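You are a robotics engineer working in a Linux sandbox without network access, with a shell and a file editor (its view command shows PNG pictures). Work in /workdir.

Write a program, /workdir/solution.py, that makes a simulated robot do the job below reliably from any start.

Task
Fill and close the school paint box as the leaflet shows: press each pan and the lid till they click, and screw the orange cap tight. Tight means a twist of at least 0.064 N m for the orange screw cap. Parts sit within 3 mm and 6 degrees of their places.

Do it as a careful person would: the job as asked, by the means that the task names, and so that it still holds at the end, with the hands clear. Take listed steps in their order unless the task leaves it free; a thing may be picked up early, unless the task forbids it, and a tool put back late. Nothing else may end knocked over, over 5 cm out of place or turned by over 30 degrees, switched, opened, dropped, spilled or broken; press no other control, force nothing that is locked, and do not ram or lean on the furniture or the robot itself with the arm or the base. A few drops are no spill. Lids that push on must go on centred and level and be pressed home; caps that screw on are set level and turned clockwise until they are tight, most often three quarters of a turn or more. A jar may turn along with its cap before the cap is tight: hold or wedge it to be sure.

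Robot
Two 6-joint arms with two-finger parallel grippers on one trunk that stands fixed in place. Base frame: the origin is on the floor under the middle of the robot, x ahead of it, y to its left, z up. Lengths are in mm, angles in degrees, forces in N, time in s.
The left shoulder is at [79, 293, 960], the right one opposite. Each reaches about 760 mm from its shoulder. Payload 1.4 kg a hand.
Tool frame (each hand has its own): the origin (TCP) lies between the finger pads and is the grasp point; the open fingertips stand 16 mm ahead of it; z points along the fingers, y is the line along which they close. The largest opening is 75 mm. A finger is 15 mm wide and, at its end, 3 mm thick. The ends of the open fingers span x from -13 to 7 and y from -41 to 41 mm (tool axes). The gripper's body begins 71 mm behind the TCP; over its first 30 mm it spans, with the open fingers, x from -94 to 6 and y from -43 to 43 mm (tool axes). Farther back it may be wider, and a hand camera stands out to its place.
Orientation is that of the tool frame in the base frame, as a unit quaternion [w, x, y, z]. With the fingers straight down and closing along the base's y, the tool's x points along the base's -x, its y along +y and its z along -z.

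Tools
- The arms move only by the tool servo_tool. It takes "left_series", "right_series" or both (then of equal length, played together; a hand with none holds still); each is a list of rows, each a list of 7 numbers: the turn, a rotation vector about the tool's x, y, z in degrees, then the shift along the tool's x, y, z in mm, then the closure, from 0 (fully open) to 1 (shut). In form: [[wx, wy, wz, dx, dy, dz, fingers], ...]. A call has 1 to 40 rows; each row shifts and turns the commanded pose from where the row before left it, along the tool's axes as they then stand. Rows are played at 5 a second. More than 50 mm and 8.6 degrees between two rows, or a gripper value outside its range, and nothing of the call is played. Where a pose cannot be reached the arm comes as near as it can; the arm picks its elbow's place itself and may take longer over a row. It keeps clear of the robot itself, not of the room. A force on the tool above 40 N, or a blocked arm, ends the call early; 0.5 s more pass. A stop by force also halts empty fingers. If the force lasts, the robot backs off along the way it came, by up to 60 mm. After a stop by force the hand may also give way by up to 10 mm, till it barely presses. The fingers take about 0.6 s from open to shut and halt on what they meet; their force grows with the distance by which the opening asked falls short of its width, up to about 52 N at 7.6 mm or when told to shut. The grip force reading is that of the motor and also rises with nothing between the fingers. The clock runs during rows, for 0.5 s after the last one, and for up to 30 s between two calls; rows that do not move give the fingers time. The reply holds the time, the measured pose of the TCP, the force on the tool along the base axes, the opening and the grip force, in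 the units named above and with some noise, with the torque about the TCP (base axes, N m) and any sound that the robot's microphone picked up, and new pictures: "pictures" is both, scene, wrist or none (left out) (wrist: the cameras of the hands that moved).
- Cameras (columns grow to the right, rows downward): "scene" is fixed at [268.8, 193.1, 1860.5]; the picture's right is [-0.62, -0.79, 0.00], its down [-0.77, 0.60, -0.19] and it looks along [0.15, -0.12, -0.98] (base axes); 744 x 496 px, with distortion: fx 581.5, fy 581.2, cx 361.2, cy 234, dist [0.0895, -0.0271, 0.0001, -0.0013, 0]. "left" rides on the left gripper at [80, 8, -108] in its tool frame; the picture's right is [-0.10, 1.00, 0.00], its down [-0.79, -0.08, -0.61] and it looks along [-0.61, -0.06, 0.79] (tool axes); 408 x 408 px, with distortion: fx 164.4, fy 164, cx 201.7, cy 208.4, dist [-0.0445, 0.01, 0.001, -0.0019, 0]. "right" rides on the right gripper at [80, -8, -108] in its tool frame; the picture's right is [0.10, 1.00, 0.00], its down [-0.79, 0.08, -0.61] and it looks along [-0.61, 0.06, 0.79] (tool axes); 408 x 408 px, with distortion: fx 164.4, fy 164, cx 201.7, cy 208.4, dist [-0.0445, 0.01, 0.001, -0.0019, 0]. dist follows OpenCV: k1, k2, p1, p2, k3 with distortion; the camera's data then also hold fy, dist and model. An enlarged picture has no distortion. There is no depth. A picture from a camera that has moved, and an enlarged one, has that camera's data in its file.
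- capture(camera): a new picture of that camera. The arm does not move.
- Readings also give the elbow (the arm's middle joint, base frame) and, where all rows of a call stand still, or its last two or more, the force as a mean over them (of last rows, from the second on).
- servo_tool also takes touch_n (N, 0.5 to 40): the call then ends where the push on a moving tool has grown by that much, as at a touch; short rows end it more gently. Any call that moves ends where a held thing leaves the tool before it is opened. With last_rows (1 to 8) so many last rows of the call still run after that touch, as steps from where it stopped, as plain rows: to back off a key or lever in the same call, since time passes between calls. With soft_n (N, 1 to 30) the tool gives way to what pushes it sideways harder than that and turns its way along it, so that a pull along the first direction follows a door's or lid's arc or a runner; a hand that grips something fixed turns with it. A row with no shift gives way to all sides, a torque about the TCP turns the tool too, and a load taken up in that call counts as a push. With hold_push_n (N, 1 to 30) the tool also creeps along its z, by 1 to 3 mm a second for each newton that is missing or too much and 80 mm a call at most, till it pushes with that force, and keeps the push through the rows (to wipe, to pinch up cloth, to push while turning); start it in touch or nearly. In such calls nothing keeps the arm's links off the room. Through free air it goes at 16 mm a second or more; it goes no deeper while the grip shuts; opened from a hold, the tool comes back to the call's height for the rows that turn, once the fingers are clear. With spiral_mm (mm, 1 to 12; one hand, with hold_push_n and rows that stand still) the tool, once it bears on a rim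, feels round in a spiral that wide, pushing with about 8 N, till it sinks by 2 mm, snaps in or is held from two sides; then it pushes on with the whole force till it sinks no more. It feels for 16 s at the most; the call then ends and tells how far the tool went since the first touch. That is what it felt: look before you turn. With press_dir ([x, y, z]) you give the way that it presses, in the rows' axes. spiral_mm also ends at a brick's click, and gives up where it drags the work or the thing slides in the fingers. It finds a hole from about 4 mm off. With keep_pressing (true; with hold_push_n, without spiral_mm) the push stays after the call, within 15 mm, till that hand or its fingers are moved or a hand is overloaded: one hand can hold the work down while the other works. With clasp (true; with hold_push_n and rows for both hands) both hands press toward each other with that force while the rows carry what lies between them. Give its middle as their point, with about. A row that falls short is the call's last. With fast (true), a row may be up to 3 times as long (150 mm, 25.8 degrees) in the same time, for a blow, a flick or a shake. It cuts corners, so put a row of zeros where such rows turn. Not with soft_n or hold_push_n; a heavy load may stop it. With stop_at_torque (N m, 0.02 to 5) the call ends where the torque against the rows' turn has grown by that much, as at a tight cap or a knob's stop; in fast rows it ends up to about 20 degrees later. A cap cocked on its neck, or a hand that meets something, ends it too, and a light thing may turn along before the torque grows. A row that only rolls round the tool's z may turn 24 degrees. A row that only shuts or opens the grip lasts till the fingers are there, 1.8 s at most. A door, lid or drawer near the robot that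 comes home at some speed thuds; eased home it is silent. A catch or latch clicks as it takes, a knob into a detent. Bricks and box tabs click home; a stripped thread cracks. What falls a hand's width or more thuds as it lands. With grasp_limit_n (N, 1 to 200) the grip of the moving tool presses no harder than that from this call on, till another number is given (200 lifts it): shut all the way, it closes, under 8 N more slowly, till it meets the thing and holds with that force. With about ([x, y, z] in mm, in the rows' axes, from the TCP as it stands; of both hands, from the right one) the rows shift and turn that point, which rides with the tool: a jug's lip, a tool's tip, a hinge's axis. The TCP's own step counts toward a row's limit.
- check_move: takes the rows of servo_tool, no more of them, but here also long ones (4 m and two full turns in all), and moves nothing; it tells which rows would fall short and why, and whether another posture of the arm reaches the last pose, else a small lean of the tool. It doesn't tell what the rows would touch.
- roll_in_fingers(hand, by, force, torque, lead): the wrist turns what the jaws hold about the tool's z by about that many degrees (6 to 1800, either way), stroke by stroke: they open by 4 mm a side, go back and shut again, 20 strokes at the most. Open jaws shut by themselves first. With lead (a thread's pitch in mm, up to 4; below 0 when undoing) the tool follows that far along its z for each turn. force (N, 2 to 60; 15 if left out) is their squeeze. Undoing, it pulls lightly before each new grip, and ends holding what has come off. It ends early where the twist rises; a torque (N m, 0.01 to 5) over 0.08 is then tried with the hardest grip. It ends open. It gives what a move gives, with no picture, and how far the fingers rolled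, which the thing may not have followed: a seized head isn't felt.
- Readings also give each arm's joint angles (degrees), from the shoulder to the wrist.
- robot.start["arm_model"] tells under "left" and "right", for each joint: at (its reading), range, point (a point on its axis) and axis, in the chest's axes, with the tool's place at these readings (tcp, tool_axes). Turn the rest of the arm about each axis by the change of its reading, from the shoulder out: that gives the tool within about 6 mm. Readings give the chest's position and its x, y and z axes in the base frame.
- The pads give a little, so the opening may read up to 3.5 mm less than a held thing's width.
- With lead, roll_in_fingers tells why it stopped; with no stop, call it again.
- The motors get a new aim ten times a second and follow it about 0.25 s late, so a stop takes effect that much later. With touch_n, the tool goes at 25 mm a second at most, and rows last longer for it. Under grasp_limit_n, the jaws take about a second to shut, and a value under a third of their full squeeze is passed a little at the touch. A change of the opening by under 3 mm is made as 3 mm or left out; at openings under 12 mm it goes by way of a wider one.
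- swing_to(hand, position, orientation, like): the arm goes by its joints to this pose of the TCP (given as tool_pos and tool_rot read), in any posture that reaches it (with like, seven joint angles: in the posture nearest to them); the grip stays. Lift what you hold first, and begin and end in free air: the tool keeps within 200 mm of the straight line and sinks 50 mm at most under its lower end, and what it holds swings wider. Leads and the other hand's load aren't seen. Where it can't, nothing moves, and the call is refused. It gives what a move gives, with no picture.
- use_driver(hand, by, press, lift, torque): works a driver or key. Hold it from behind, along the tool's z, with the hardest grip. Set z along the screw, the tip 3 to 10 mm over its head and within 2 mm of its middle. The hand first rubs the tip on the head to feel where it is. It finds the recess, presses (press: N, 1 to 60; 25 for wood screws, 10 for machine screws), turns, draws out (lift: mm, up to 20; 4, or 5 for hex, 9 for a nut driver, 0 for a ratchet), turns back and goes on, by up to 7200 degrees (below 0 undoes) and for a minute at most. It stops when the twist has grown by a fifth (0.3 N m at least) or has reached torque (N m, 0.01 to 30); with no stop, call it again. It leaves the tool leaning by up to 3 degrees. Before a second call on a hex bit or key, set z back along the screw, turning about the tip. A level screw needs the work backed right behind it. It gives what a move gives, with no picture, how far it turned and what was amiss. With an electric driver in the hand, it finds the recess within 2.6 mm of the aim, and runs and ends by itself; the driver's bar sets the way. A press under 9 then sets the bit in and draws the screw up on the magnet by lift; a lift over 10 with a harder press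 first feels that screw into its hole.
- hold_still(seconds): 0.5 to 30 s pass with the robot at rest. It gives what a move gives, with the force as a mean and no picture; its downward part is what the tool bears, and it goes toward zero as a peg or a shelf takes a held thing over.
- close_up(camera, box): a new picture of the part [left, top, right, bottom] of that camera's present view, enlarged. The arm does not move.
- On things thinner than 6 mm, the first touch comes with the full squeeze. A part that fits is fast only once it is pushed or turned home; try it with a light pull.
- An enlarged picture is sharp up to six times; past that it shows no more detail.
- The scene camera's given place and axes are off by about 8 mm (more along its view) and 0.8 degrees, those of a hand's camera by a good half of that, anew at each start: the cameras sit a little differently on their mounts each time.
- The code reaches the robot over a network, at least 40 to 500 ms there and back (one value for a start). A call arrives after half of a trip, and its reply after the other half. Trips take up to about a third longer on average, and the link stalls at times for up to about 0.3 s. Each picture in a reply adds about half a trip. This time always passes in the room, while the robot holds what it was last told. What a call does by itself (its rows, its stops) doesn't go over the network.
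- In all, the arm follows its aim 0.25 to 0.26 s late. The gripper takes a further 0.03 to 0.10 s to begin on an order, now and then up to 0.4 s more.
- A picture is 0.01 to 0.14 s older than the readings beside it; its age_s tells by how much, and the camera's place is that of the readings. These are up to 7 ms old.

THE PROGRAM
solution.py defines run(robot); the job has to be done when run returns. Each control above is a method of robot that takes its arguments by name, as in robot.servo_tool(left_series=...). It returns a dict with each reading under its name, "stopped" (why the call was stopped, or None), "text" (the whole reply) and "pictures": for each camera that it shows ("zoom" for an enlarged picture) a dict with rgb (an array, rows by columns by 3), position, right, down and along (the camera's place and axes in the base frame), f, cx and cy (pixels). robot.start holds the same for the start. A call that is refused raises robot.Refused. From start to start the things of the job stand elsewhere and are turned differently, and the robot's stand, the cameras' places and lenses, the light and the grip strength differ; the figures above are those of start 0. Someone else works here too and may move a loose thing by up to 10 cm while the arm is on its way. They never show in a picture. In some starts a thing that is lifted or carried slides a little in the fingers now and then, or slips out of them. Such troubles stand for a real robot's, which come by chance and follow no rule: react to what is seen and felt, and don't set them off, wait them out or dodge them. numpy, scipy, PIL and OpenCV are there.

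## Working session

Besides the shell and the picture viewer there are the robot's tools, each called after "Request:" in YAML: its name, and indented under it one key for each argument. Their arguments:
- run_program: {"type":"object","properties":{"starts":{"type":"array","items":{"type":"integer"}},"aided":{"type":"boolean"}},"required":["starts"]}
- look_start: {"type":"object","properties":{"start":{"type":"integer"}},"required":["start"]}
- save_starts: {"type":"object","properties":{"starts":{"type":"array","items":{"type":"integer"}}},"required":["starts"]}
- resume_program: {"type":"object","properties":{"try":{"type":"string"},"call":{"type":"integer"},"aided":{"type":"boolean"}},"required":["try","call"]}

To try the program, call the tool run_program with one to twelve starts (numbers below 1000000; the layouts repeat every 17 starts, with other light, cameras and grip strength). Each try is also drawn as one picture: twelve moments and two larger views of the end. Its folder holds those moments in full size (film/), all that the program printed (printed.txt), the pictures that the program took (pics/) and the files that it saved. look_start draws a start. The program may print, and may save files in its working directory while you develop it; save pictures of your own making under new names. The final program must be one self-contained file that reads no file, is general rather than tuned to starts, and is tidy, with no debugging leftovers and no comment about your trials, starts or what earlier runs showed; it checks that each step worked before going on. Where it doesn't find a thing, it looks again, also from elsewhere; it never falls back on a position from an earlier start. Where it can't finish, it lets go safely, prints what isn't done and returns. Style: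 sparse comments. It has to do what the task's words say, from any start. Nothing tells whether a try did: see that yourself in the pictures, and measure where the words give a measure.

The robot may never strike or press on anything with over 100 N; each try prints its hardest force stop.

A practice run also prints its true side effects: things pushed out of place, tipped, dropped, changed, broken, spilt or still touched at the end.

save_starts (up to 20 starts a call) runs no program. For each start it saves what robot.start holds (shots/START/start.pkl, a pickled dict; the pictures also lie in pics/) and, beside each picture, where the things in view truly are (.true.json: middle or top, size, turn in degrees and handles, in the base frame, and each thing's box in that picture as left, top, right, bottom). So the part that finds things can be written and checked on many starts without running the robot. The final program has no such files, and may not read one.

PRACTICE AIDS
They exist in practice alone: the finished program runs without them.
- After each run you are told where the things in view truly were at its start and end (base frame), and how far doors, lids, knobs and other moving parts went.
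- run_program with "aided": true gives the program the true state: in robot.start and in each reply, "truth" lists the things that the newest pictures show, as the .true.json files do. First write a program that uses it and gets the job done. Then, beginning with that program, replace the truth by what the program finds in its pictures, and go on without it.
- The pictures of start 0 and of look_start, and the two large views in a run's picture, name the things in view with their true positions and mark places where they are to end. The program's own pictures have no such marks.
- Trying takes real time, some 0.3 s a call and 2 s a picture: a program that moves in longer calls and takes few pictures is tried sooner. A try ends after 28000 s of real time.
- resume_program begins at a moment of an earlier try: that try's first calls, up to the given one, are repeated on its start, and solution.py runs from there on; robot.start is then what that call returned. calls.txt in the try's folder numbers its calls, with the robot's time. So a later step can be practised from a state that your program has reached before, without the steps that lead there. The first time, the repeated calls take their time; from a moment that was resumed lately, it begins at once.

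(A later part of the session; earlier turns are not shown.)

```bash
cd /workdir && wc -l src/*.py && cat src/70_job.py
```

```text
    29 src/00_head.py
   137 src/10_geom.py
   101 src/15_calib.py
   170 src/20_view.py
    40 src/25_hand.py
    61 src/30_box.py
    58 src/35_terrain.py
   216 src/40_shapes.py
   144 src/45_search.py
   153 src/46_spot.py
   267 src/50_arm.py
   101 src/55_grasp.py
    16 src/57_steps.py
   107 src/58_plan.py
   279 src/60_bench.py
   382 src/70_job.py
  2261 total


# ---------------------------------------------------------------- the job

HOVER = 3.0  # how far above the rim of its place a part is lined up
PUSHES = (7, 14, 20, 26)
THREAD = 3.0  # how far the cap sinks as it is screwed down
CAP_TIPS, CAP_OPENING = 25.0, 50.0  # the fingertips' height and the opening between two strokes on the cap
TAPS = [0.62 * np.sqrt(k) * rot(Z, 2.4 * k) @ X for k in (0, *range(18))]  # where it is aimed on each further try


def widest_opening(tool, width, terrain, gaps):
    """The widest of the openings, each a gap more than the width, at which the fingers meet nothing new."""
    room = [terrain.clearance(apply(tool, hand_points(width + extra))) for extra in (0, *gaps)]
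    fitting = itertools.takewhile(lambda k: room[k + 1] > min(room[0] - 1, 0), range(len(gaps)))
    return min(width + gaps[max(fitting, default=0)], OPEN)


def lift_for(shape, place):
    """How far a part has to be above a place to be clear of what stands around it."""
    return 52 if shape is LID and over_box(place[:3, 3]) else 29


def is_in_place(place, step):
    shape, miss = step.shape, place[:3, 3] - step.goal[:3, 3]
    if shape in (CAP, BRUSH):
        angle = np.arccos(min(place[:3, 2] @ step.goal[:3, 2], 1))
    else:
        angle = angle_between(place[:3, :3], step.goal[:3, :3], shape.turns)
    return norm(miss[:2]) < 3 and -5 < miss[2] < 2.5 and angle < min(6 * DEG, 3 / shape.half.max())


class Job:
    def __init__(self, robot):
        self.bench, self.done, self.heard = Bench(robot), {}, 0

    @property
    def clicked(self):
        return self.bench.arms[0].clicked_since(self.heard)

    def carry_out(self):
        self.bench.start_up()
        self.bench.survey()
        for step in STEPS:
            if step.shape is LID:
                self.review()
            self.fit_in(step)

    def review(self):
        """Makes sure that all parts have stayed in their places."""
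        for step in STEPS[:-1]:
            part = self.done[step.name]
            if step.shape is PAN and sum(self.bench.clicks) < len(PAINTS):
                with contextlib.suppress(Setback):
                    self.poke(part, step)
            elif step.shape not in (PAN, WELL):
                arm = self.bench.nearest_arm(part.spot)
                self.bench.go_and_see(arm, part.spot, 230)
                if self.seat_seen(arm, part, part.pose).share < 0.8:
                    part.home = False
                    self.fit_in(step, self.done.pop(step.name))

    def fit_in(self, step, doubted=None):
        """Moves the step's part, one transfer at a time, until it is home."""
        bench, part, failed, pokes = self.bench, doubted, [], 0
        self.heard = len(bench.clicks)
        for _ in range(16):
            try:
                if doubted:
                    self.recover(part, step)
                part, doubted = part if self.clicked and part else bench.held() or bench.part_for(step), None
                if self.clicked and step.shape in CLICKING and not part.holder:
                    part.pose, part.home = step.goal, True
                elif part.holder or pokes > 2 or not is_in_place(part.pose, step):
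                    pokes = 0
                    self.transfer(part, step, failed)
                elif step.shape in CLICKING:
                    pokes += 1
                    self.poke(part, step)
                elif step.shape is CAP:
                    self.tighten(part, step)
                else:
                    part.pose, part.home = step.goal, True
                if part.home:
                    self.done[step.name] = part
                    return
            except Setback:
                doubted = part
        raise Failure(f"the {step.name} does not go in")

    def transfer(self, part, step, failed):
        """Takes a part to its goal, or else to a spot on the board from which that is easier."""
        plan = self.plan_for(part, step)
        if not part.holder and not self.take(part, plan, step, failed):
            return
        direct, goal = plan.to_goal(part.holder, part.hold, part.width)
        known = part is self.bench.part_for(step) and (part.shape is not PAN or part.paints)
        if not (known and direct <= min(plan.to_spot(part)[0], 99) and self.insert(part, plan, step, goal)):
            self.put_down(part, plan)

    def plan_for(self, part, step):
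        for arm in self.bench.arms:
            arm.cal.unpin()
        return Plan(self.bench.arms, self.bench.terrain(part), part.shape, step.goal)

    def recover(self, part, step):
        """Gets the hands into free air, and finds out where the part is."""
        seated = self.clicked and step.shape in CLICKING
        if part.holder and (seated or part.shortfall > 6):
            part.pose, part.holder = part.holder.tool @ part.hold, None
        for arm in self.bench.arms:
            if not arm.parked:
                if part.holder is not arm and arm.asked == 0:
                    arm.let_go(min(max(arm.opening + 6, 20), OPEN))
                arm.slide(raised(arm.tool, lift_for(part.shape, arm.tool) + 6), pace=12, may_stop=True)
        if not part.holder and not seated:
            self.bench.look_again(part)

    def find(self, arm, part, place, first=False):
        """The pose in which the arm's camera sees a part that is expected about a place, at its last known height."""
        ray = place[:3, 3] - arm.cal.camera(arm.q)[:3, 3]
        place, spread = moved(place, ray * (part.spot[2] - place[2, 3]) / ray[2]), sigmas((4, 4, 2), (2, 2, 5))
        model = unhidden(part.shape, self.bench.terrain(part))
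        view = arm.look(apply(place, part.shape.corners), 12 if first else 6)
        fit = track(part.shape, view, place, spread, Z, model)
        if first and fit.share < 0.65:
            view = arm.look(apply(place, part.shape.corners), 30)
            fit = max(fit, track(part.shape, view, place, 1.5 * spread, Z, model, 25), key=lambda each: each.share)
        stranger = Part(part.shape, fit.pose)
        stranger.note_paint(view, fit.pose)
        if fit.share < (0.35 if part.shape is LID else 0.5) or (norm(gap(place, fit.pose)[:3]) > 10 and part.unlikeness(stranger) > 0.1):
            raise Setback("the part is not where it was")
        part.paints += stranger.paints
        return fit.pose

    def take(self, part, plan, step, failed):
        """Picks a part up. Returns False if, seen from close by, it lies so that another grasp is needed."""
        _, arm, expected, grasp, hold, part.width = plan.first_grasp(part.pose, part.shape is not PAN or bool(part.paints), failed)
        failed.append((arm, expected @ grasp))
        opening = widest_opening(expected @ grasp, part.width, plan.roomy, (7, 10, 14))
        self.bench.use(arm).travel(backed(expected @ grasp, 32), self.bench.airspace(), opening=opening)
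        if over_box(part.spot):
            self.bench.sight_box(arm, part.spot, 110)
        place = self.find(arm, part, expected, True)
        if norm(gap(expected, place)[3:]) > 12 * DEG or arm.room(place @ grasp)[1] < -4:
            part.pose = place
            return False
        for height in (12, 0, 0):
            if norm(gap(arm.tool, place @ grasp)[:3]) < 1.2:
                break
            arm.slide(backed(place @ grasp, height), pace=10 if height else 4)
            arm.settle(1.0)
            place = self.find(arm, part, place)
        arm.grip(0, grasp_limit_n=step.grip)
        part.pose, part.holder, part.views = place, arm, []
        if abs(part.shortfall - 1.5) > 4.5:
            part.holder = None
            arm.let_go(opening)
            raise Setback("the fingers missed the part")
        part.hold = part.first_hold = part.taken_hold = moved(hold, gap(hold, inv(arm.tool) @ place) * (1, 0, 1, 0, 1, 0))
        arm.slide(raised(arm.cal.tool(arm.goal), lift_for(part.shape, place)), pace=12)
        self.check_hold(part)
        failed.pop()
        return True

    def check_hold(self, part):
        """Measures how the part sits between the fingers, from all pictures since it last slid.

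        The pictures tell little of its distance, so it is taken to slide only as its weight pulls it.
        """
        arm, model = part.holder, unhidden(part.shape, self.bench.terrain(), True)
        if part.shortfall > 6:
            raise Setback("the part has slipped out")
        view = arm.look(apply(arm.tool @ part.hold, part.shape.corners), 7)
        view.cam, view.frame = arm.cal.mount(), view.tool
        across = np.r_[np.cross(Y, unit(part.hold[:3, 3] - view.eye)), 0, 0, 0]
        spread = np.diag(sigmas(0.4, (0.7, 2.5, 0.7)) ** 2) + np.outer(across, across)
        steady = Fit(model, [view], part.hold, spread, (1.5, 1, 0.7))
        if steady.share < 0.8:
            up = np.r_[view.tool[2, :3] * (1, 0, 1), 0, 0, 0]
            loose = spread + 16 * np.outer(up, up) + np.diag(sigmas(0, (0, 8, 0)) ** 2)
            slid = track(part.shape, view, part.hold, loose, Y, model)
            if slid.share > 0.6 and slid.merit > steady.merit + 0.2 * steady.count and gap(part.taken_hold, slid.pose) @ up < 3:
                part.hold, part.first_hold, part.views = slid.pose, slid.pose, []
        part.views = part.views[-3:] + [view]
        part.hold = Fit(model, part.views, part.hold, spread, (1.5, 1, 0.7), part.first_hold).pose

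    def bring(self, part, place):
        carried = apply(part.hold, part.shape.rim)
        part.holder.travel(place @ inv(part.hold), self.bench.airspace(), carried, above=20)
        self.check_hold(part)

    def release(self, part, terrain, gaps):
        """Lets go and rises in stages, opening wider as the room allows, so that nothing is lifted along."""
        arm, terrain = part.holder, terrain.widened(2)
        part.pose, part.holder = arm.tool @ part.hold, None
        arm.let_go(widest_opening(arm.tool, part.width, terrain, gaps), 1.5 if self.clicked else 0.7)
        for height in (5, 7, 20):
            wedged = arm.opening > arm.asked + 1.5
            wider = widest_opening(arm.tool, part.width, terrain, gaps)
            arm.rise(height, opening=max(wider, arm.opening + 4 if wedged else arm.asked))

    def put_down(self, part, plan):
        arm = part.holder
        arm.cal.unpin()
        place = plan.to_spot(part)[1]
        self.bring(part, raised(place, 24))
        arm.slide(raised(place, 3) @ inv(part.hold), pace=6)
        arm.touch_down()
        self.release(part, plan.terrain, (7, 10, 16))
        part.pose = raised(part.pose, place[2, 3] - part.spot[2])
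        if np.sort(abs(part.pose[2, :3]))[1] > 0.12:
            self.bench.look_again(part)

    def offset(self, part, place):
        """The step from where the held part is seen to be to the given pose."""
        self.check_hold(part)
        view = self.bench.sight_box(part.holder, place[:3, 3], max(75, norm(part.shape.half)), False)
        miss = gap(view.tool @ part.hold, place)
        if norm(miss[:3]) > 25:
            raise Setback("the part is far off its place")
        return miss

    def insert(self, part, plan, step, goal):
        """Sets the held part into its place, presses it if it has to click, and lets go. Returns whether it went in."""
        arm, aims, above = part.holder, iter(TAPS), raised(goal, lift_for(part.shape, goal))
        self.bring(part, above)
        if not any(self.bench.sight_box(arm, goal[:3, 3], radius).sure for radius in (110, 170)):
            return False
        for _ in range(3):
            if not np.isfinite(plan.to_goal(arm, part.hold, part.width)[0]):
                break
            arm.slide(above @ inv(part.hold))
            arm.settle(2.0)
            self.line_up(part, raised(goal, step.depth + HOVER))
            if self.feel_in(part, goal, step.depth, itertools.islice(aims, 6)):
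                if part.shape in CLICKING and not self.clicked:
                    arm.press(goal[:3, 3], PUSHES)
                self.release(part, plan.terrain, (3.5, 5, 7, 10))
                part.pose = goal
                if part.shape not in CLICKING and self.seat_seen(arm, part, goal).share < 0.85:
                    raise Setback("the part may not be in its place")
                return True
            arm.slide(raised(arm.tool, lift_for(part.shape, goal) - 10), pace=6)
            self.check_hold(part)
        return False

    def line_up(self, part, place):
        arm = part.holder
        arm.slide(raised(place, 10) @ inv(part.hold), raised(place, -2) @ inv(part.hold), pace=2.5)
        for _ in range(4):
            miss = self.offset(part, place)
            if abs(miss[:2]).max() < 0.6 and abs(miss[2]) < 2 and abs(miss[3:]).max() * norm(part.shape.half) < 0.8:
                break
            arm.nudge(0.8 * carry_over(place[:3, 3], arm.tool[:3, 3]) @ miss)
            arm.dip(8)

    def feel_in(self, part, goal, depth, aims):
        """Sets the part down lightly, again and again and aiming anew each time, until it sinks past the rim."""
        arm, floor = part.holder, -0.55 * depth
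        arm.dip(0, HOVER + depth + 3)
        for aim in (*aims, None):
            miss = self.offset(part, goal)
            if self.clicked or (miss[2] > floor and norm(miss[:2]) < 3):
                return True
            if aim is None or norm(miss[:2]) > 8:
                return False
            floor = min(floor, max(miss[2], -depth - 2) + 0.6 * depth)
            # The part rests on the rim, so its height shows how far off its distance from the camera is.
            sight = unit(goal[:3, 3] - arm.cal.camera(arm.q)[:3, 3])
            miss[:3] += aim - sight * np.clip(miss[2] + depth, -1.5, 1.5) * sight[2] / (sight[2] ** 2 + 0.4)
            arm.nudge(0.8 * carry_over(goal[:3, 3], arm.tool[:3, 3]) @ (miss * (1, 1, 0, 0, 0, 1)))
            arm.dip(depth + 10)

    def seat_seen(self, arm, part, place):
        """The fit of a part to a place in the box, as the arm's camera sees it from where it is."""
        self.bench.sight_box(arm, place[:3, 3], max(75, norm(part.shape.half)), False)
        return seat_fit(part.shape, self.bench.terrain(part), [arm.look(apply(place, part.shape.corners), 8)], place)

    def poke(self, part, step):
        """Presses a part that lies in its place home, with the shut fingertips."""
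        arms, terrain = self.bench.arms, self.bench.terrain().widened(3)
        top = np.r_[step.goal[:2, 3], terrain.at(part.spot)]
        turns = facing(YAWS[:, None], TILTS[TILTS >= 0]).reshape(-1, 3, 3)
        tools = pose(turns, top + 6 * Z - turns @ (3, 0, TIP))
        costs = np.array([strain(arm, tools, 0, terrain, (0, 0), 2) + slant(tools) + arm.parked for arm in arms])
        side, k = np.unravel_index(costs.argmin(), costs.shape)
        if not np.isfinite(costs[side, k]):
            return
        arm = self.bench.use(arms[side])
        arm.travel(raised(tools[k], 15), self.bench.airspace(), opening=0)
        self.bench.sight_box(arm, top, 110)
        arm.slide(tools[k], pace=4)
        arm.settle()
        arm.touch_down()
        arm.press(top, PUSHES)
        arm.slide(raised(arm.tool, 30), pace=10)
        arm.grip(OPEN)
        if not self.clicked:
            raise Setback("the part does not click")

    def stroke_for(self, cap, axis):
        """The arm and the tool poses about the cap's axis, in clockwise order, that turn it best."""
        terrain, options = self.bench.terrain(cap).widened(1), []
        turns = facing(-np.arange(48)[:, None] * TURN_STEP, TILTS)
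        tools = pose(turns, -turns @ NIP)
        tools[..., 2, 3] = CAP_TIPS - (turns[..., 2, :] @ finger_sections(0)[0, :3].reshape(-1, 3).T).min(-1)
        for arm in self.bench.arms:
            worst = costs = strain(arm, axis @ tools, 2 * CAP.half[0], terrain, (0, 12, 18), 4) + slant(tools) / 2
            for length in range(1, 19):
                worst = np.maximum(worst, np.roll(costs, -length, 0))
                first, tilt = np.unravel_index(worst.argmin(), worst.shape)
                options.append((worst.min() + 16 / length, arm, np.roll(tools[:, tilt], -first, 0)[:length + 1]))
        cost, arm, stroke = min(options, key=lambda option: option[0])
        if not np.isfinite(cost):
            raise Failure("no hand can turn the cap")
        return arm, stroke

    def tighten(self, cap, step):
        """Turns the cap stroke by stroke until it has sunk and twice in a row stops the turn at once."""
        axis, halfway = pose(None, step.goal[:3, 3] * (1, 1, 0)), raised(step.goal, -THREAD / 2)
        arm, stroke = self.stroke_for(cap, axis)
        self.bench.use(arm).travel(raised(axis, 25) @ stroke[0], self.bench.airspace(), opening=CAP_OPENING)
        stops = 0
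        for _ in range(30):
            fit = self.seat_seen(arm, cap, halfway)
            if fit.share < 0.6:
                raise Setback("the cap is not on its neck")
            cap.pose, axis = pose(None, fit.pose[:3, 3]), pose(None, fit.pose[:3, 3] * (1, 1, 0))
            if stops > 1 and cap.spot[2] < halfway[2, 3] + 0.3:
                arm.rise(20)
                cap.home = True
                return
            stopped, turned = self.turn_cap(arm, axis @ stroke, cap)
            stops = stops + 1 if stopped and turned < 4 else 0
            arm.let_go(CAP_OPENING)
            arm.rise(14)
            arm.follow(arm.cal.joints(raised(axis, 14) @ stroke[:max(turned, 1)][::-1])[0])
        raise Failure("the cap does not get tight")

    def turn_cap(self, arm, stroke, cap):
        """One stroke with a light push. Returns whether the twist stopped it, and after how many of its poses."""
        for height in (12, 0):
            arm.slide(raised(stroke[0], height), pace=6)
            arm.settle(1.0)
        self.bench.sight_box(arm, cap.spot, 75, False)
        arm.slide(stroke[0], pace=6)
        arm.settle()
        if arm.grip(0, may_stop=True, grasp_limit_n=20) or abs(arm.opening + 1.2 - 2 * CAP.half[0]) > 2:
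            return False, 0
        start, commands = arm.tool, []
        for arm.goal in arm.cal.joints(stroke)[0]:
            commands.append(arm.goal + arm.trim + arm.load(-3 * Z, cap.spot))
        arm.play(commands[:1] * 2)
        stop = arm.play(commands[1:] + commands[-1:] * 2, may_stop=True, stop_at_torque=0.16)
        return "torque" in (stop or ""), round(-gap(start, arm.tool)[5] / (TURN_STEP * DEG))

    def left_to_do(self):
        return [step for step in STEPS if step.name not in self.done]

    def stand_clear(self):
        """Puts down whatever is still held, and takes the arms away."""
        troubles, part = (Failure, Setback, self.bench.robot.Refused), self.bench.held()
        if part:
            with contextlib.suppress(*troubles):
                self.put_down(part, self.plan_for(part, self.left_to_do()[0]))
        for arm in self.bench.arms:
            if arm.asked == 0:
                with contextlib.suppress(*troubles):
                    arm.touch_down()
                    arm.let_go(min(arm.opening + 8, OPEN))
            with contextlib.suppress(*troubles):
                self.bench.park(arm)


def run(robot):
    job = Job(robot)
    try:
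        job.carry_out()
    except (Failure, Setback, robot.Refused) as reason:
        print(f"Stopped: {reason}. Not done:", ", ".join(step.name for step in job.left_to_do()))
    job.stand_clear()
```

```bash
cd /workdir && cat src/58_plan.py src/60_bench.py
```

```text
# ---------------------------------------------------------------- planning transfers

TRANSFER = 3.5  # the cost of picking a part up once more
# place: the part's pose; grasp: the tool's pose in its frame; hold: its pose in tool axes once it is pinched.
Pick = collections.namedtuple("Pick", "cost arm place grasp hold width")


def slant(tools):
    """The cost of fitting a part in with the hand leaning, when the camera sees the box at a flat angle."""
    return (np.arccos(np.clip(-tools[..., 2, 2], -1, 1)) / (30 * DEG)) ** 3


def free_spots(terrain, shape, near, most=14):
    """Places on the board with room to put a part down, beginning with those nearest to a point."""
    room = int(norm(np.sort(shape.half)[1:])) + 7
    spots = grid(BOARD[0] + room, BOARD[1] - room, 0, 6.0).reshape(-1, 3)
    spots = spots[terrain.widened(room).at(spots) < 1]
    spots, kept = spots[np.argsort(norm(spots - near))], []
    while len(spots) and len(kept) < most:
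        kept.append(spots[0])
        spots = spots[norm(spots - spots[0]) > 35 + 4 * len(kept)]
    return np.reshape(kept, (-1, 3))


class Plan:
    """The cheapest chain of transfers that takes a part to its goal.

    On the way the part may be put down on the board, to be turned over or taken up by the other hand.
    togo holds the cost that remains from each free spot and way of resting there.
    """

    def __init__(self, arms, terrain, shape, goal):
        self.arms, self.shape, self.grasps = arms, shape, grasps_of(shape)
        self.terrain, self.roomy, self.goals = terrain, terrain.widened(3), goal @ pose(shape.turns)
        self.spots = free_spots(terrain, shape, apply(inv(arms[0].cal.box), [(430, 0, 752)])[0])
        grasps, turns = self.grasps, facing(YAWS[:, None], TILTS)
        tools = self.goals[:, None] @ grasps.tools
        self.finish = np.array([(strain(arm, tools, grasps.widths, terrain, (1, 7), 2) + slant(tools)).min(0) for arm in arms])
        tools = pose(turns, self.spots[:, None, None] + 16 * Z - turns @ NIP)
        hands = np.stack([strain(arm, tools, grasps.widths.max(), self.roomy, (10, 16), 6) for arm in arms], 1).astype(np.float32)
        self.togo, level = np.full((len(self.spots), len(RESTS)), np.inf, np.float32), grasps.level
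        for _ in range(4):
            put = np.full((len(arms), len(grasps.grasp)), np.inf)
            for hand, togo in zip(hands, self.togo):
                put = np.minimum(put, (hand[..., grasps.tilt] + togo[grasps.rests]).min(1))
            self.onward = self.best_for_grasps(put + grasps.stance_costs)
            held = (np.minimum(self.finish, self.onward) + grasps.costs + TRANSFER)[:, grasps.grasp] + grasps.stance_costs
            for hand, togo in zip(hands, self.togo):
                taken = (hand[..., grasps.tilt[level]] + held[:, None, level].astype(np.float32)).min(0)
                np.minimum.at(togo, grasps.rests[:, level].ravel(), taken.ravel())

    def best_for_grasps(self, costs):
        best = np.full(self.finish.shape, np.inf)
        for row, values in zip(best, costs):
            np.minimum.at(row, self.grasps.grasp, values)
        return best

    def first_grasp(self, place, direct=True, shun=()):
        """The best way to pick the part up, with less room to spare if need be."""
        later = (np.minimum(self.finish, self.onward) if direct else self.onward) + self.grasps.costs
        for margin in (3, 1, 0):
            pick = self.pick(place, self.terrain.widened(margin), later, shun)
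            if np.isfinite(pick.cost):
                return pick
        raise Failure(f"no hand can take the {self.shape.name} to its place")

    def pick(self, place, terrain, later, shun):
        """Where the part is hard to get at, the hand may come in a little askew. It shuns the grasps that failed."""
        grasps, places, options = self.grasps, place @ pose(self.shape.turns), []
        square = places[:, None] @ grasps.tools
        for twist, lean in itertools.product((0, -5, 5, -10, 10), (0, -2.5, 2.5)):
            turns = rot(Z, twist * DEG) @ square[..., :3, :3] @ rot(Y, lean * DEG)
            tools = pose(turns, square[..., :3, 3] + (square[..., :3, :3] - turns) @ NIP)
            now = np.array([strain(arm, tools, grasps.widths, terrain, (0, 7, 14)) for arm in self.arms])
            costs = now + later[:, None] + abs(twist) / 8
            for arm, failed in shun:
                costs[self.arms.index(arm)] += 0.5 + 2.5 * np.exp(-(norm(turns - failed[:3, :3]).max(-1) / 0.4) ** 2)
            best = side, turn, k = np.unravel_index(costs.argmin(), costs.shape)
            options.append(Pick(costs[best], self.arms[side], places[turn], inv(places[turn]) @ tools[turn, k],
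                                inv(grasps.tools[k]), grasps.widths[k]))
            if len(options) == 1 and now[best] < 3.5 and np.isfinite(costs[best]):
                break
        return min(options, key=lambda option: option.cost)

    def to_goal(self, arm, hold, width):
        """The cost of taking the held part to its goal, and its pose there."""
        tools = self.goals @ inv(hold)
        costs = strain(arm, pose(None, Z) @ tools, width, self.terrain, (0, 7), -3) + slant(tools)
        return costs.min(), self.goals[costs.argmin()]

    def to_spot(self, part):
        """The cost of going on by way of the board, and the held part's pose as it is put down there."""
        arm, hold, width = part.holder, part.hold, part.width
        closing = hold[1, :3]
        turns = RESTS[:, None] @ rot(closing, np.arange(-45, 46, TURN_STEP) * DEG)
        face, fall, _ = settling(self.shape, turns[..., 2, :])
        rest, lean = np.nonzero((face == np.arange(len(RESTS))[:, None] % 6) & np.isfinite(fall) & (abs(turns @ closing)[..., 2] < 0.3))
        turns = turns[rest, lean]
        heights = -(turns[:, 2] @ np.concatenate(self.shape.hulls).T).min(1)
        places = pose(turns, self.spots[:, None] + heights[:, None] * Z)
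        costs = strain(arm, places @ inv(hold), width, self.roomy, (0, 10, 16), 2) + fall[rest, lean]
        costs += np.minimum(self.togo[:, self.grasps.kinds[rest]], 99)
        if not np.isfinite(costs).any():
            return np.inf, part.pose
        return costs.min(), places[np.unravel_index(costs.argmin(), costs.shape)]


# ---------------------------------------------------------------- the bench and what is on it

IN_FRONT = (500.0, 40.0, 752.0)  # the middle of the table area in which the box is looked for


class Part:
    """A loose part: where it lies, or which arm holds it and how, and the colours seen of its paint."""

    def __init__(self, shape, place):
        self.shape, self.pose = shape, place
        self.holder, self.width, self.home, self.paints = None, 0.0, False, []
        self.hold, self.first_hold, self.taken_hold, self.views = None, None, None, []

    @property
    def spot(self):
        return self.pose[:3, 3]

    @property
    def shortfall(self):
        """How much narrower than the part the opening of the hand that holds it is."""
        return self.width * (1 - self.shape.squash) - self.holder.opening

    def cover(self, terrain):
        for hull in self.shape.hulls:
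            terrain.add(apply(self.pose, hull))

    @property
    def paint(self):
        return np.median(self.paints, 0)

    def unlikeness(self, other):
        return paint_distance(self.paint, other.paint) if self.paints and other.paints else 0.1

    def note_paint(self, view, place):
        paint = paint_seen(view, place) if self.shape is PAN and place[2, 2] > 0.7 else None
        if paint is not None:
            self.paints.append(paint)


class Bench:
    """Both arms, and what is known of the things in front of them."""

    def __init__(self, robot):
        self.robot, self.parts, self.clicks = robot, [], []
        self.arms = [Arm(robot, hand, pose(None, IN_FRONT), self.clicks) for hand in HANDS]
        self.fixed = furniture(pose(None, IN_FRONT))
        self.surveyed = False

    def terrain(self, without=None):
        terrain = self.fixed.copy()
        for part in self.parts:
            if part is not without and part.holder is None:
                part.cover(terrain)
        return terrain

    def airspace(self):
        """The terrain with room to spare, raised everywhere while the place of some part is unknown."""
        terrain = self.terrain().widened(10)
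        return Terrain(np.maximum(terrain.height, 30 if self.surveyed else 60)) if self.missing() else terrain

    def held(self):
        return next((part for part in self.parts if part.holder), None)

    def missing(self):
        have = collections.Counter(part.shape for part in self.parts)
        return list((collections.Counter(step.shape for step in STEPS) - have).elements())

    def park(self, arm):
        side = SIDE[arm.hand]
        if not arm.parked:
            arm.travel(inv(arm.cal.box) @ pose(facing(side * 50, 10), (245, side * 520, 930)), self.airspace(), opening=OPEN)
        arm.parked = True

    def use(self, arm):
        for other in self.arms:
            if other is not arm:
                self.park(other)
        arm.parked = False
        return arm

    def nearest_arm(self, point):
        return self.arms[int(apply(self.arms[0].cal.box, [point])[0, 1] < 0)]

    def go_and_see(self, arm, point, distance, earlier=()):
        """Takes the arm to where it sees the point, steeply and unlike the earlier lines of sight."""
        terrain, options = self.airspace(), []
        for scale, slant in itertools.product((1, 1.3, 1.7), (20, 5)):
            tools, sight, cost = arm.vantages(point, scale * distance, terrain, slant)
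            cost += 3 * (1 + sight[:, 2]) + 1.2 * (scale - 1) + (slant < 20) * 0.1
            for before in earlier:
                cost += 2 * np.exp(-(norm(sight - before) / 0.4) ** 2)
            options += zip(cost, tools, sight)
        if not options:
            raise Failure("there is no place to look from")
        _, tool, sight = min(options, key=lambda option: option[0])
        with contextlib.suppress(Setback):
            self.use(arm).travel(tool, terrain, opening=OPEN)
        return sight

    def landmarks(self, view):
        """The edges of the box and of the pans that have clicked into it, as far as no part hides them."""
        pans = [part for part in self.parts if part.home and part.shape is PAN]
        frames = BOX_EDGES
        for pan in pans:
            frames = frames[(abs(frames.points - pan.spot)[:, :2] > np.divide(PAN_SLOT, 2) + 0.5).any(1)]
        cakes = [PAN.edges(view, pan.pose).placed(pan.pose) for pan in pans]
        edges = Edges.join([frames] + [cake[cake.points[:, 2] > 17.5][::2] for cake in cakes])
        for part in self.parts:
            place = view.tool @ part.hold if part.holder is view.arm else part.pose
            if norm(place[:2, 3]) < 220:
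                edges = edges[~part.shape.hides(place, view.eye, edges.points + 0.7 * unit(view.eye - edges.points))]
        return edges

    def sight_box(self, arm, middle=None, radius=0.0, learn=True):
        """A picture of the box, with the camera's pose corrected by it if view.sure.

        A picture of just a part of it also pins the arm's calibration there.
        """
        view = arm.look(corners((-62, -110, 10), (62, 110, 10)), 5) if middle is None else arm.look(middle, radius)
        view.sure = arm.find_box(view, self.landmarks(view), learn)
        if view.sure and middle is not None:
            arm.cal.pin(view.q, view.cam)
        return view

    def landmarks_seen(self, view):
        """Those landmarks that show in a view, and those that should but do not."""
        edges, _, _, strength = find_steps(view, self.landmarks(view), 0.7)
        return edges[strength > 3.5 * view.grain], edges[strength <= 3.5 * view.grain]

    def covered_spots(self, view):
        """Points in the box where something unknown hides the landmarks, each with a score."""
        lost = self.landmarks_seen(view)[1].points
        near = norm(lost[:, None] - lost) < 18
        return [(some.sum() / 30, view.on_plane(view.pixels(lost[some].mean(0))[0], 20)) for some in near]

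    def locate_box(self):
        earlier = []
        for arm, shift in zip(self.arms * 3, (0, 0, 150, -150, 300, -300)):
            earlier.append(self.go_and_see(arm, shift * Y, 380, earlier))
            wide = arm.look(shift * Y, 260)
            for guess in box_guesses(wide, 200 + abs(shift), 3.0):
                close = arm.look(apply(guess, corners((-62, -110, 10), (62, 110, 10))), 25)
                fit = Fit(lambda *_: BOX_EDGES, [close], guess, sigmas(15, 4), (10, 8, 6, 4, 2, 1, 1))
                if fit.share > 0.75 and fit.support > 100:
                    box = pose(None, IN_FRONT + fit.pose[:3, 3] * (1, 1, 0))
                    for each in self.arms:
                        each.cal.box = box
                    self.fixed = furniture(box)
                    return
        raise Failure("the box was not found")

    def start_up(self):
        for arm in self.arms:
            self.park(arm)
            arm.find_fingers()
        self.locate_box()
        for arm in self.arms:
            earlier = []
            for distance in (260, 200, 380, 200, 260):
                earlier.append(self.go_and_see(arm, 0 * X, distance, earlier))
                self.sight_box(arm)
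            if len(arm.cal.sightings) < 3:
                raise Failure(f"the {arm.hand} camera does not make out the box")

    def views_of(self, point, distance, radius, count=2):
        """Pictures of a point from several sides. In the box, its landmarks are masked out."""
        arm, earlier, views = self.nearest_arm(point), [], []
        for _ in range(count):
            earlier.append(self.go_and_see(arm, point, distance, earlier))
            pinned = over_box(point) and self.sight_box(arm, point, 110).sure
            views.append(arm.look(point, radius))
            if pinned:
                marks = self.landmarks_seen(views[-1])[0]
                for spot, along in zip(marks.points, marks.along):
                    views[-1].block([spot - 2 * along, spot + 2 * along], 0.2)
        return views

    def add(self, shape, views, fit):
        """Takes a part into the list, unless it is there already."""
        if any(norm(part.spot - fit.pose[:3, 3]) < 12 for part in self.parts):
            return
        part = Part(shape, fit.pose)
        for k, view in enumerate(views):
            part.note_paint(view, fit.seen_by(view, k))
        if shape not in self.missing():
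            twins = [other for other in self.parts if other.shape is shape and not other.home]
            if not twins:
                return
            self.parts.remove(min(twins, key=part.unlikeness))
        self.parts.append(part)

    def inspect(self, point):
        views = self.views_of(point, 210, 42)
        found = identify(views, point)
        if found:
            self.add(found[0], views, found[1])

    def explained(self, point):
        """Whether a known part accounts for edges around this point."""
        return any((abs(apply(inv(part.pose), [point])[0]) < part.shape.half + 9 * (not part.home)).all() for part in self.parts)

    def scan(self, points, least=0.35, earlier=()):
        """Looks at the table around these points, and inspects what it finds there until no part is missing."""
        tiles, spots = [], []
        for point in points:
            arm = self.nearest_arm(point)
            self.go_and_see(arm, point, 300, earlier)
            view = self.sight_box(arm) if norm(point) < 300 else None
            if view and view.sure and norm(point) < 120 and self.surveyed:
                spots += self.covered_spots(view)
            tiles.append((arm.look(point, 125), point))
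        for view, _ in tiles:
            view.cam = view.arm.cal.camera(view.q)
        for shape in STREAKS:
            streaks = [streak(view, point, 150, *STREAKS[shape][:2]) for view, point in tiles if shape in self.missing()]
            for length, place in sorted(streaks, key=lambda found: -found[0])[:3]:
                if length and shape in self.missing():
                    radius = norm(shape.half) + 15
                    views = self.views_of(place[:3, 3], 2 * radius, radius)
                    fit = fit_long(shape, views, place[:3, 3])
                    if fit and fit.share > 0.55:
                        self.add(shape, views, fit)
        spots += [(score * (0.6 if point[0] < -232 else 1), point) for view, middle in tiles
                  for score, point in enclosed_spots(view, middle, 150) if -260 < point[0] < 165 and not over_box(point, 12)]
        queue = []
        for score, point in sorted(spots, key=lambda spot: -spot[0]):
            if score > least and not self.explained(point) and all(norm(point - other) > 24 for other in queue):
                queue.append(point)
        count = len(self.missing())
        for point in sorted(queue[:count], key=lambda p: p[1]) + queue[count:count + 8]:
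            if any(shape in SKETCHES for shape in self.missing()) and not self.explained(point):
                self.inspect(point)

    def survey(self):
        """Searches the whole table, each time from other places, until all parts are found."""
        for shift, least, earlier in ((0, 0.35, ()), (75, 0.25, [-Z]), (-40, 0.2, [unit(X - Z)])):
            if self.missing():
                rows = [y + shift for y in (380, 230, 80, -80, -230, -380)] + [-455] * (shift > 0)
                self.scan([np.array([x, y, 0.0]) for y in rows for x in (-145, 40)], least, earlier)
        if self.missing():
            raise Failure("not found: " + ", ".join(shape.name for shape in self.missing()))
        self.surveyed = True

    def look_in_box(self, part):
        """Measures the pose of a part that is in the box about where it was thought to be. Returns whether it is."""
        shape, terrain, radius = part.shape, self.terrain(part), norm(part.shape.half) + 18
        views, model = self.views_of(part.spot, max(210, 2 * radius), radius, 3), unhidden(shape, terrain)
        fit = seat_fit(shape, terrain, views, part.pose)
        if fit.share < 0.8:
            starts = [track(shape, view, part.pose, sigmas(3, 5), axis, model).pose for view in views for axis in (X, Y, Z)]
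            fit = max((Fit(model, views, start, sigmas(4, 8), (4, 3, 2, 1, 0.7), slack=0.3) for start in [part.pose] + starts),
                      key=lambda each: each.merit)
        found = fit.share > (0.4 if shape is LID else 0.6)
        part.pose = fit.pose if found else part.pose
        return found

    def look_again(self, part):
        """Finds a part anew that is not, or may not be, as it was last seen."""
        point = part.spot * (1, 1, 0) + (18 if over_box(part.spot) else 6) * Z
        if over_box(point) and part in self.parts and self.look_in_box(part):
            return
        self.parts = [other for other in self.parts if other is not part]
        if part.shape in SKETCHES:
            self.inspect(point)
        for offsets in ([0 * X], [90 * Y, -90 * Y]):
            if self.missing():
                self.scan([point * (1, 1, 0) + offset for offset in offsets])
        self.survey()

    def part_for(self, step):
        """The part that a step asks for. Pans are told apart by matching all their colours at once."""
        parts = [part for part in self.parts if part.shape is step.shape and not part.home]
        if step.shape is not PAN:
            return parts[0]
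        names = list(PAINTS)[-len(parts):]
        costs = [[paint_distance(part.paint, PAINTS[name]) ** 2 if part.paints else 0 for part in parts] for name in names]
        return parts[linear_sum_assignment(costs)[1][0]]
```

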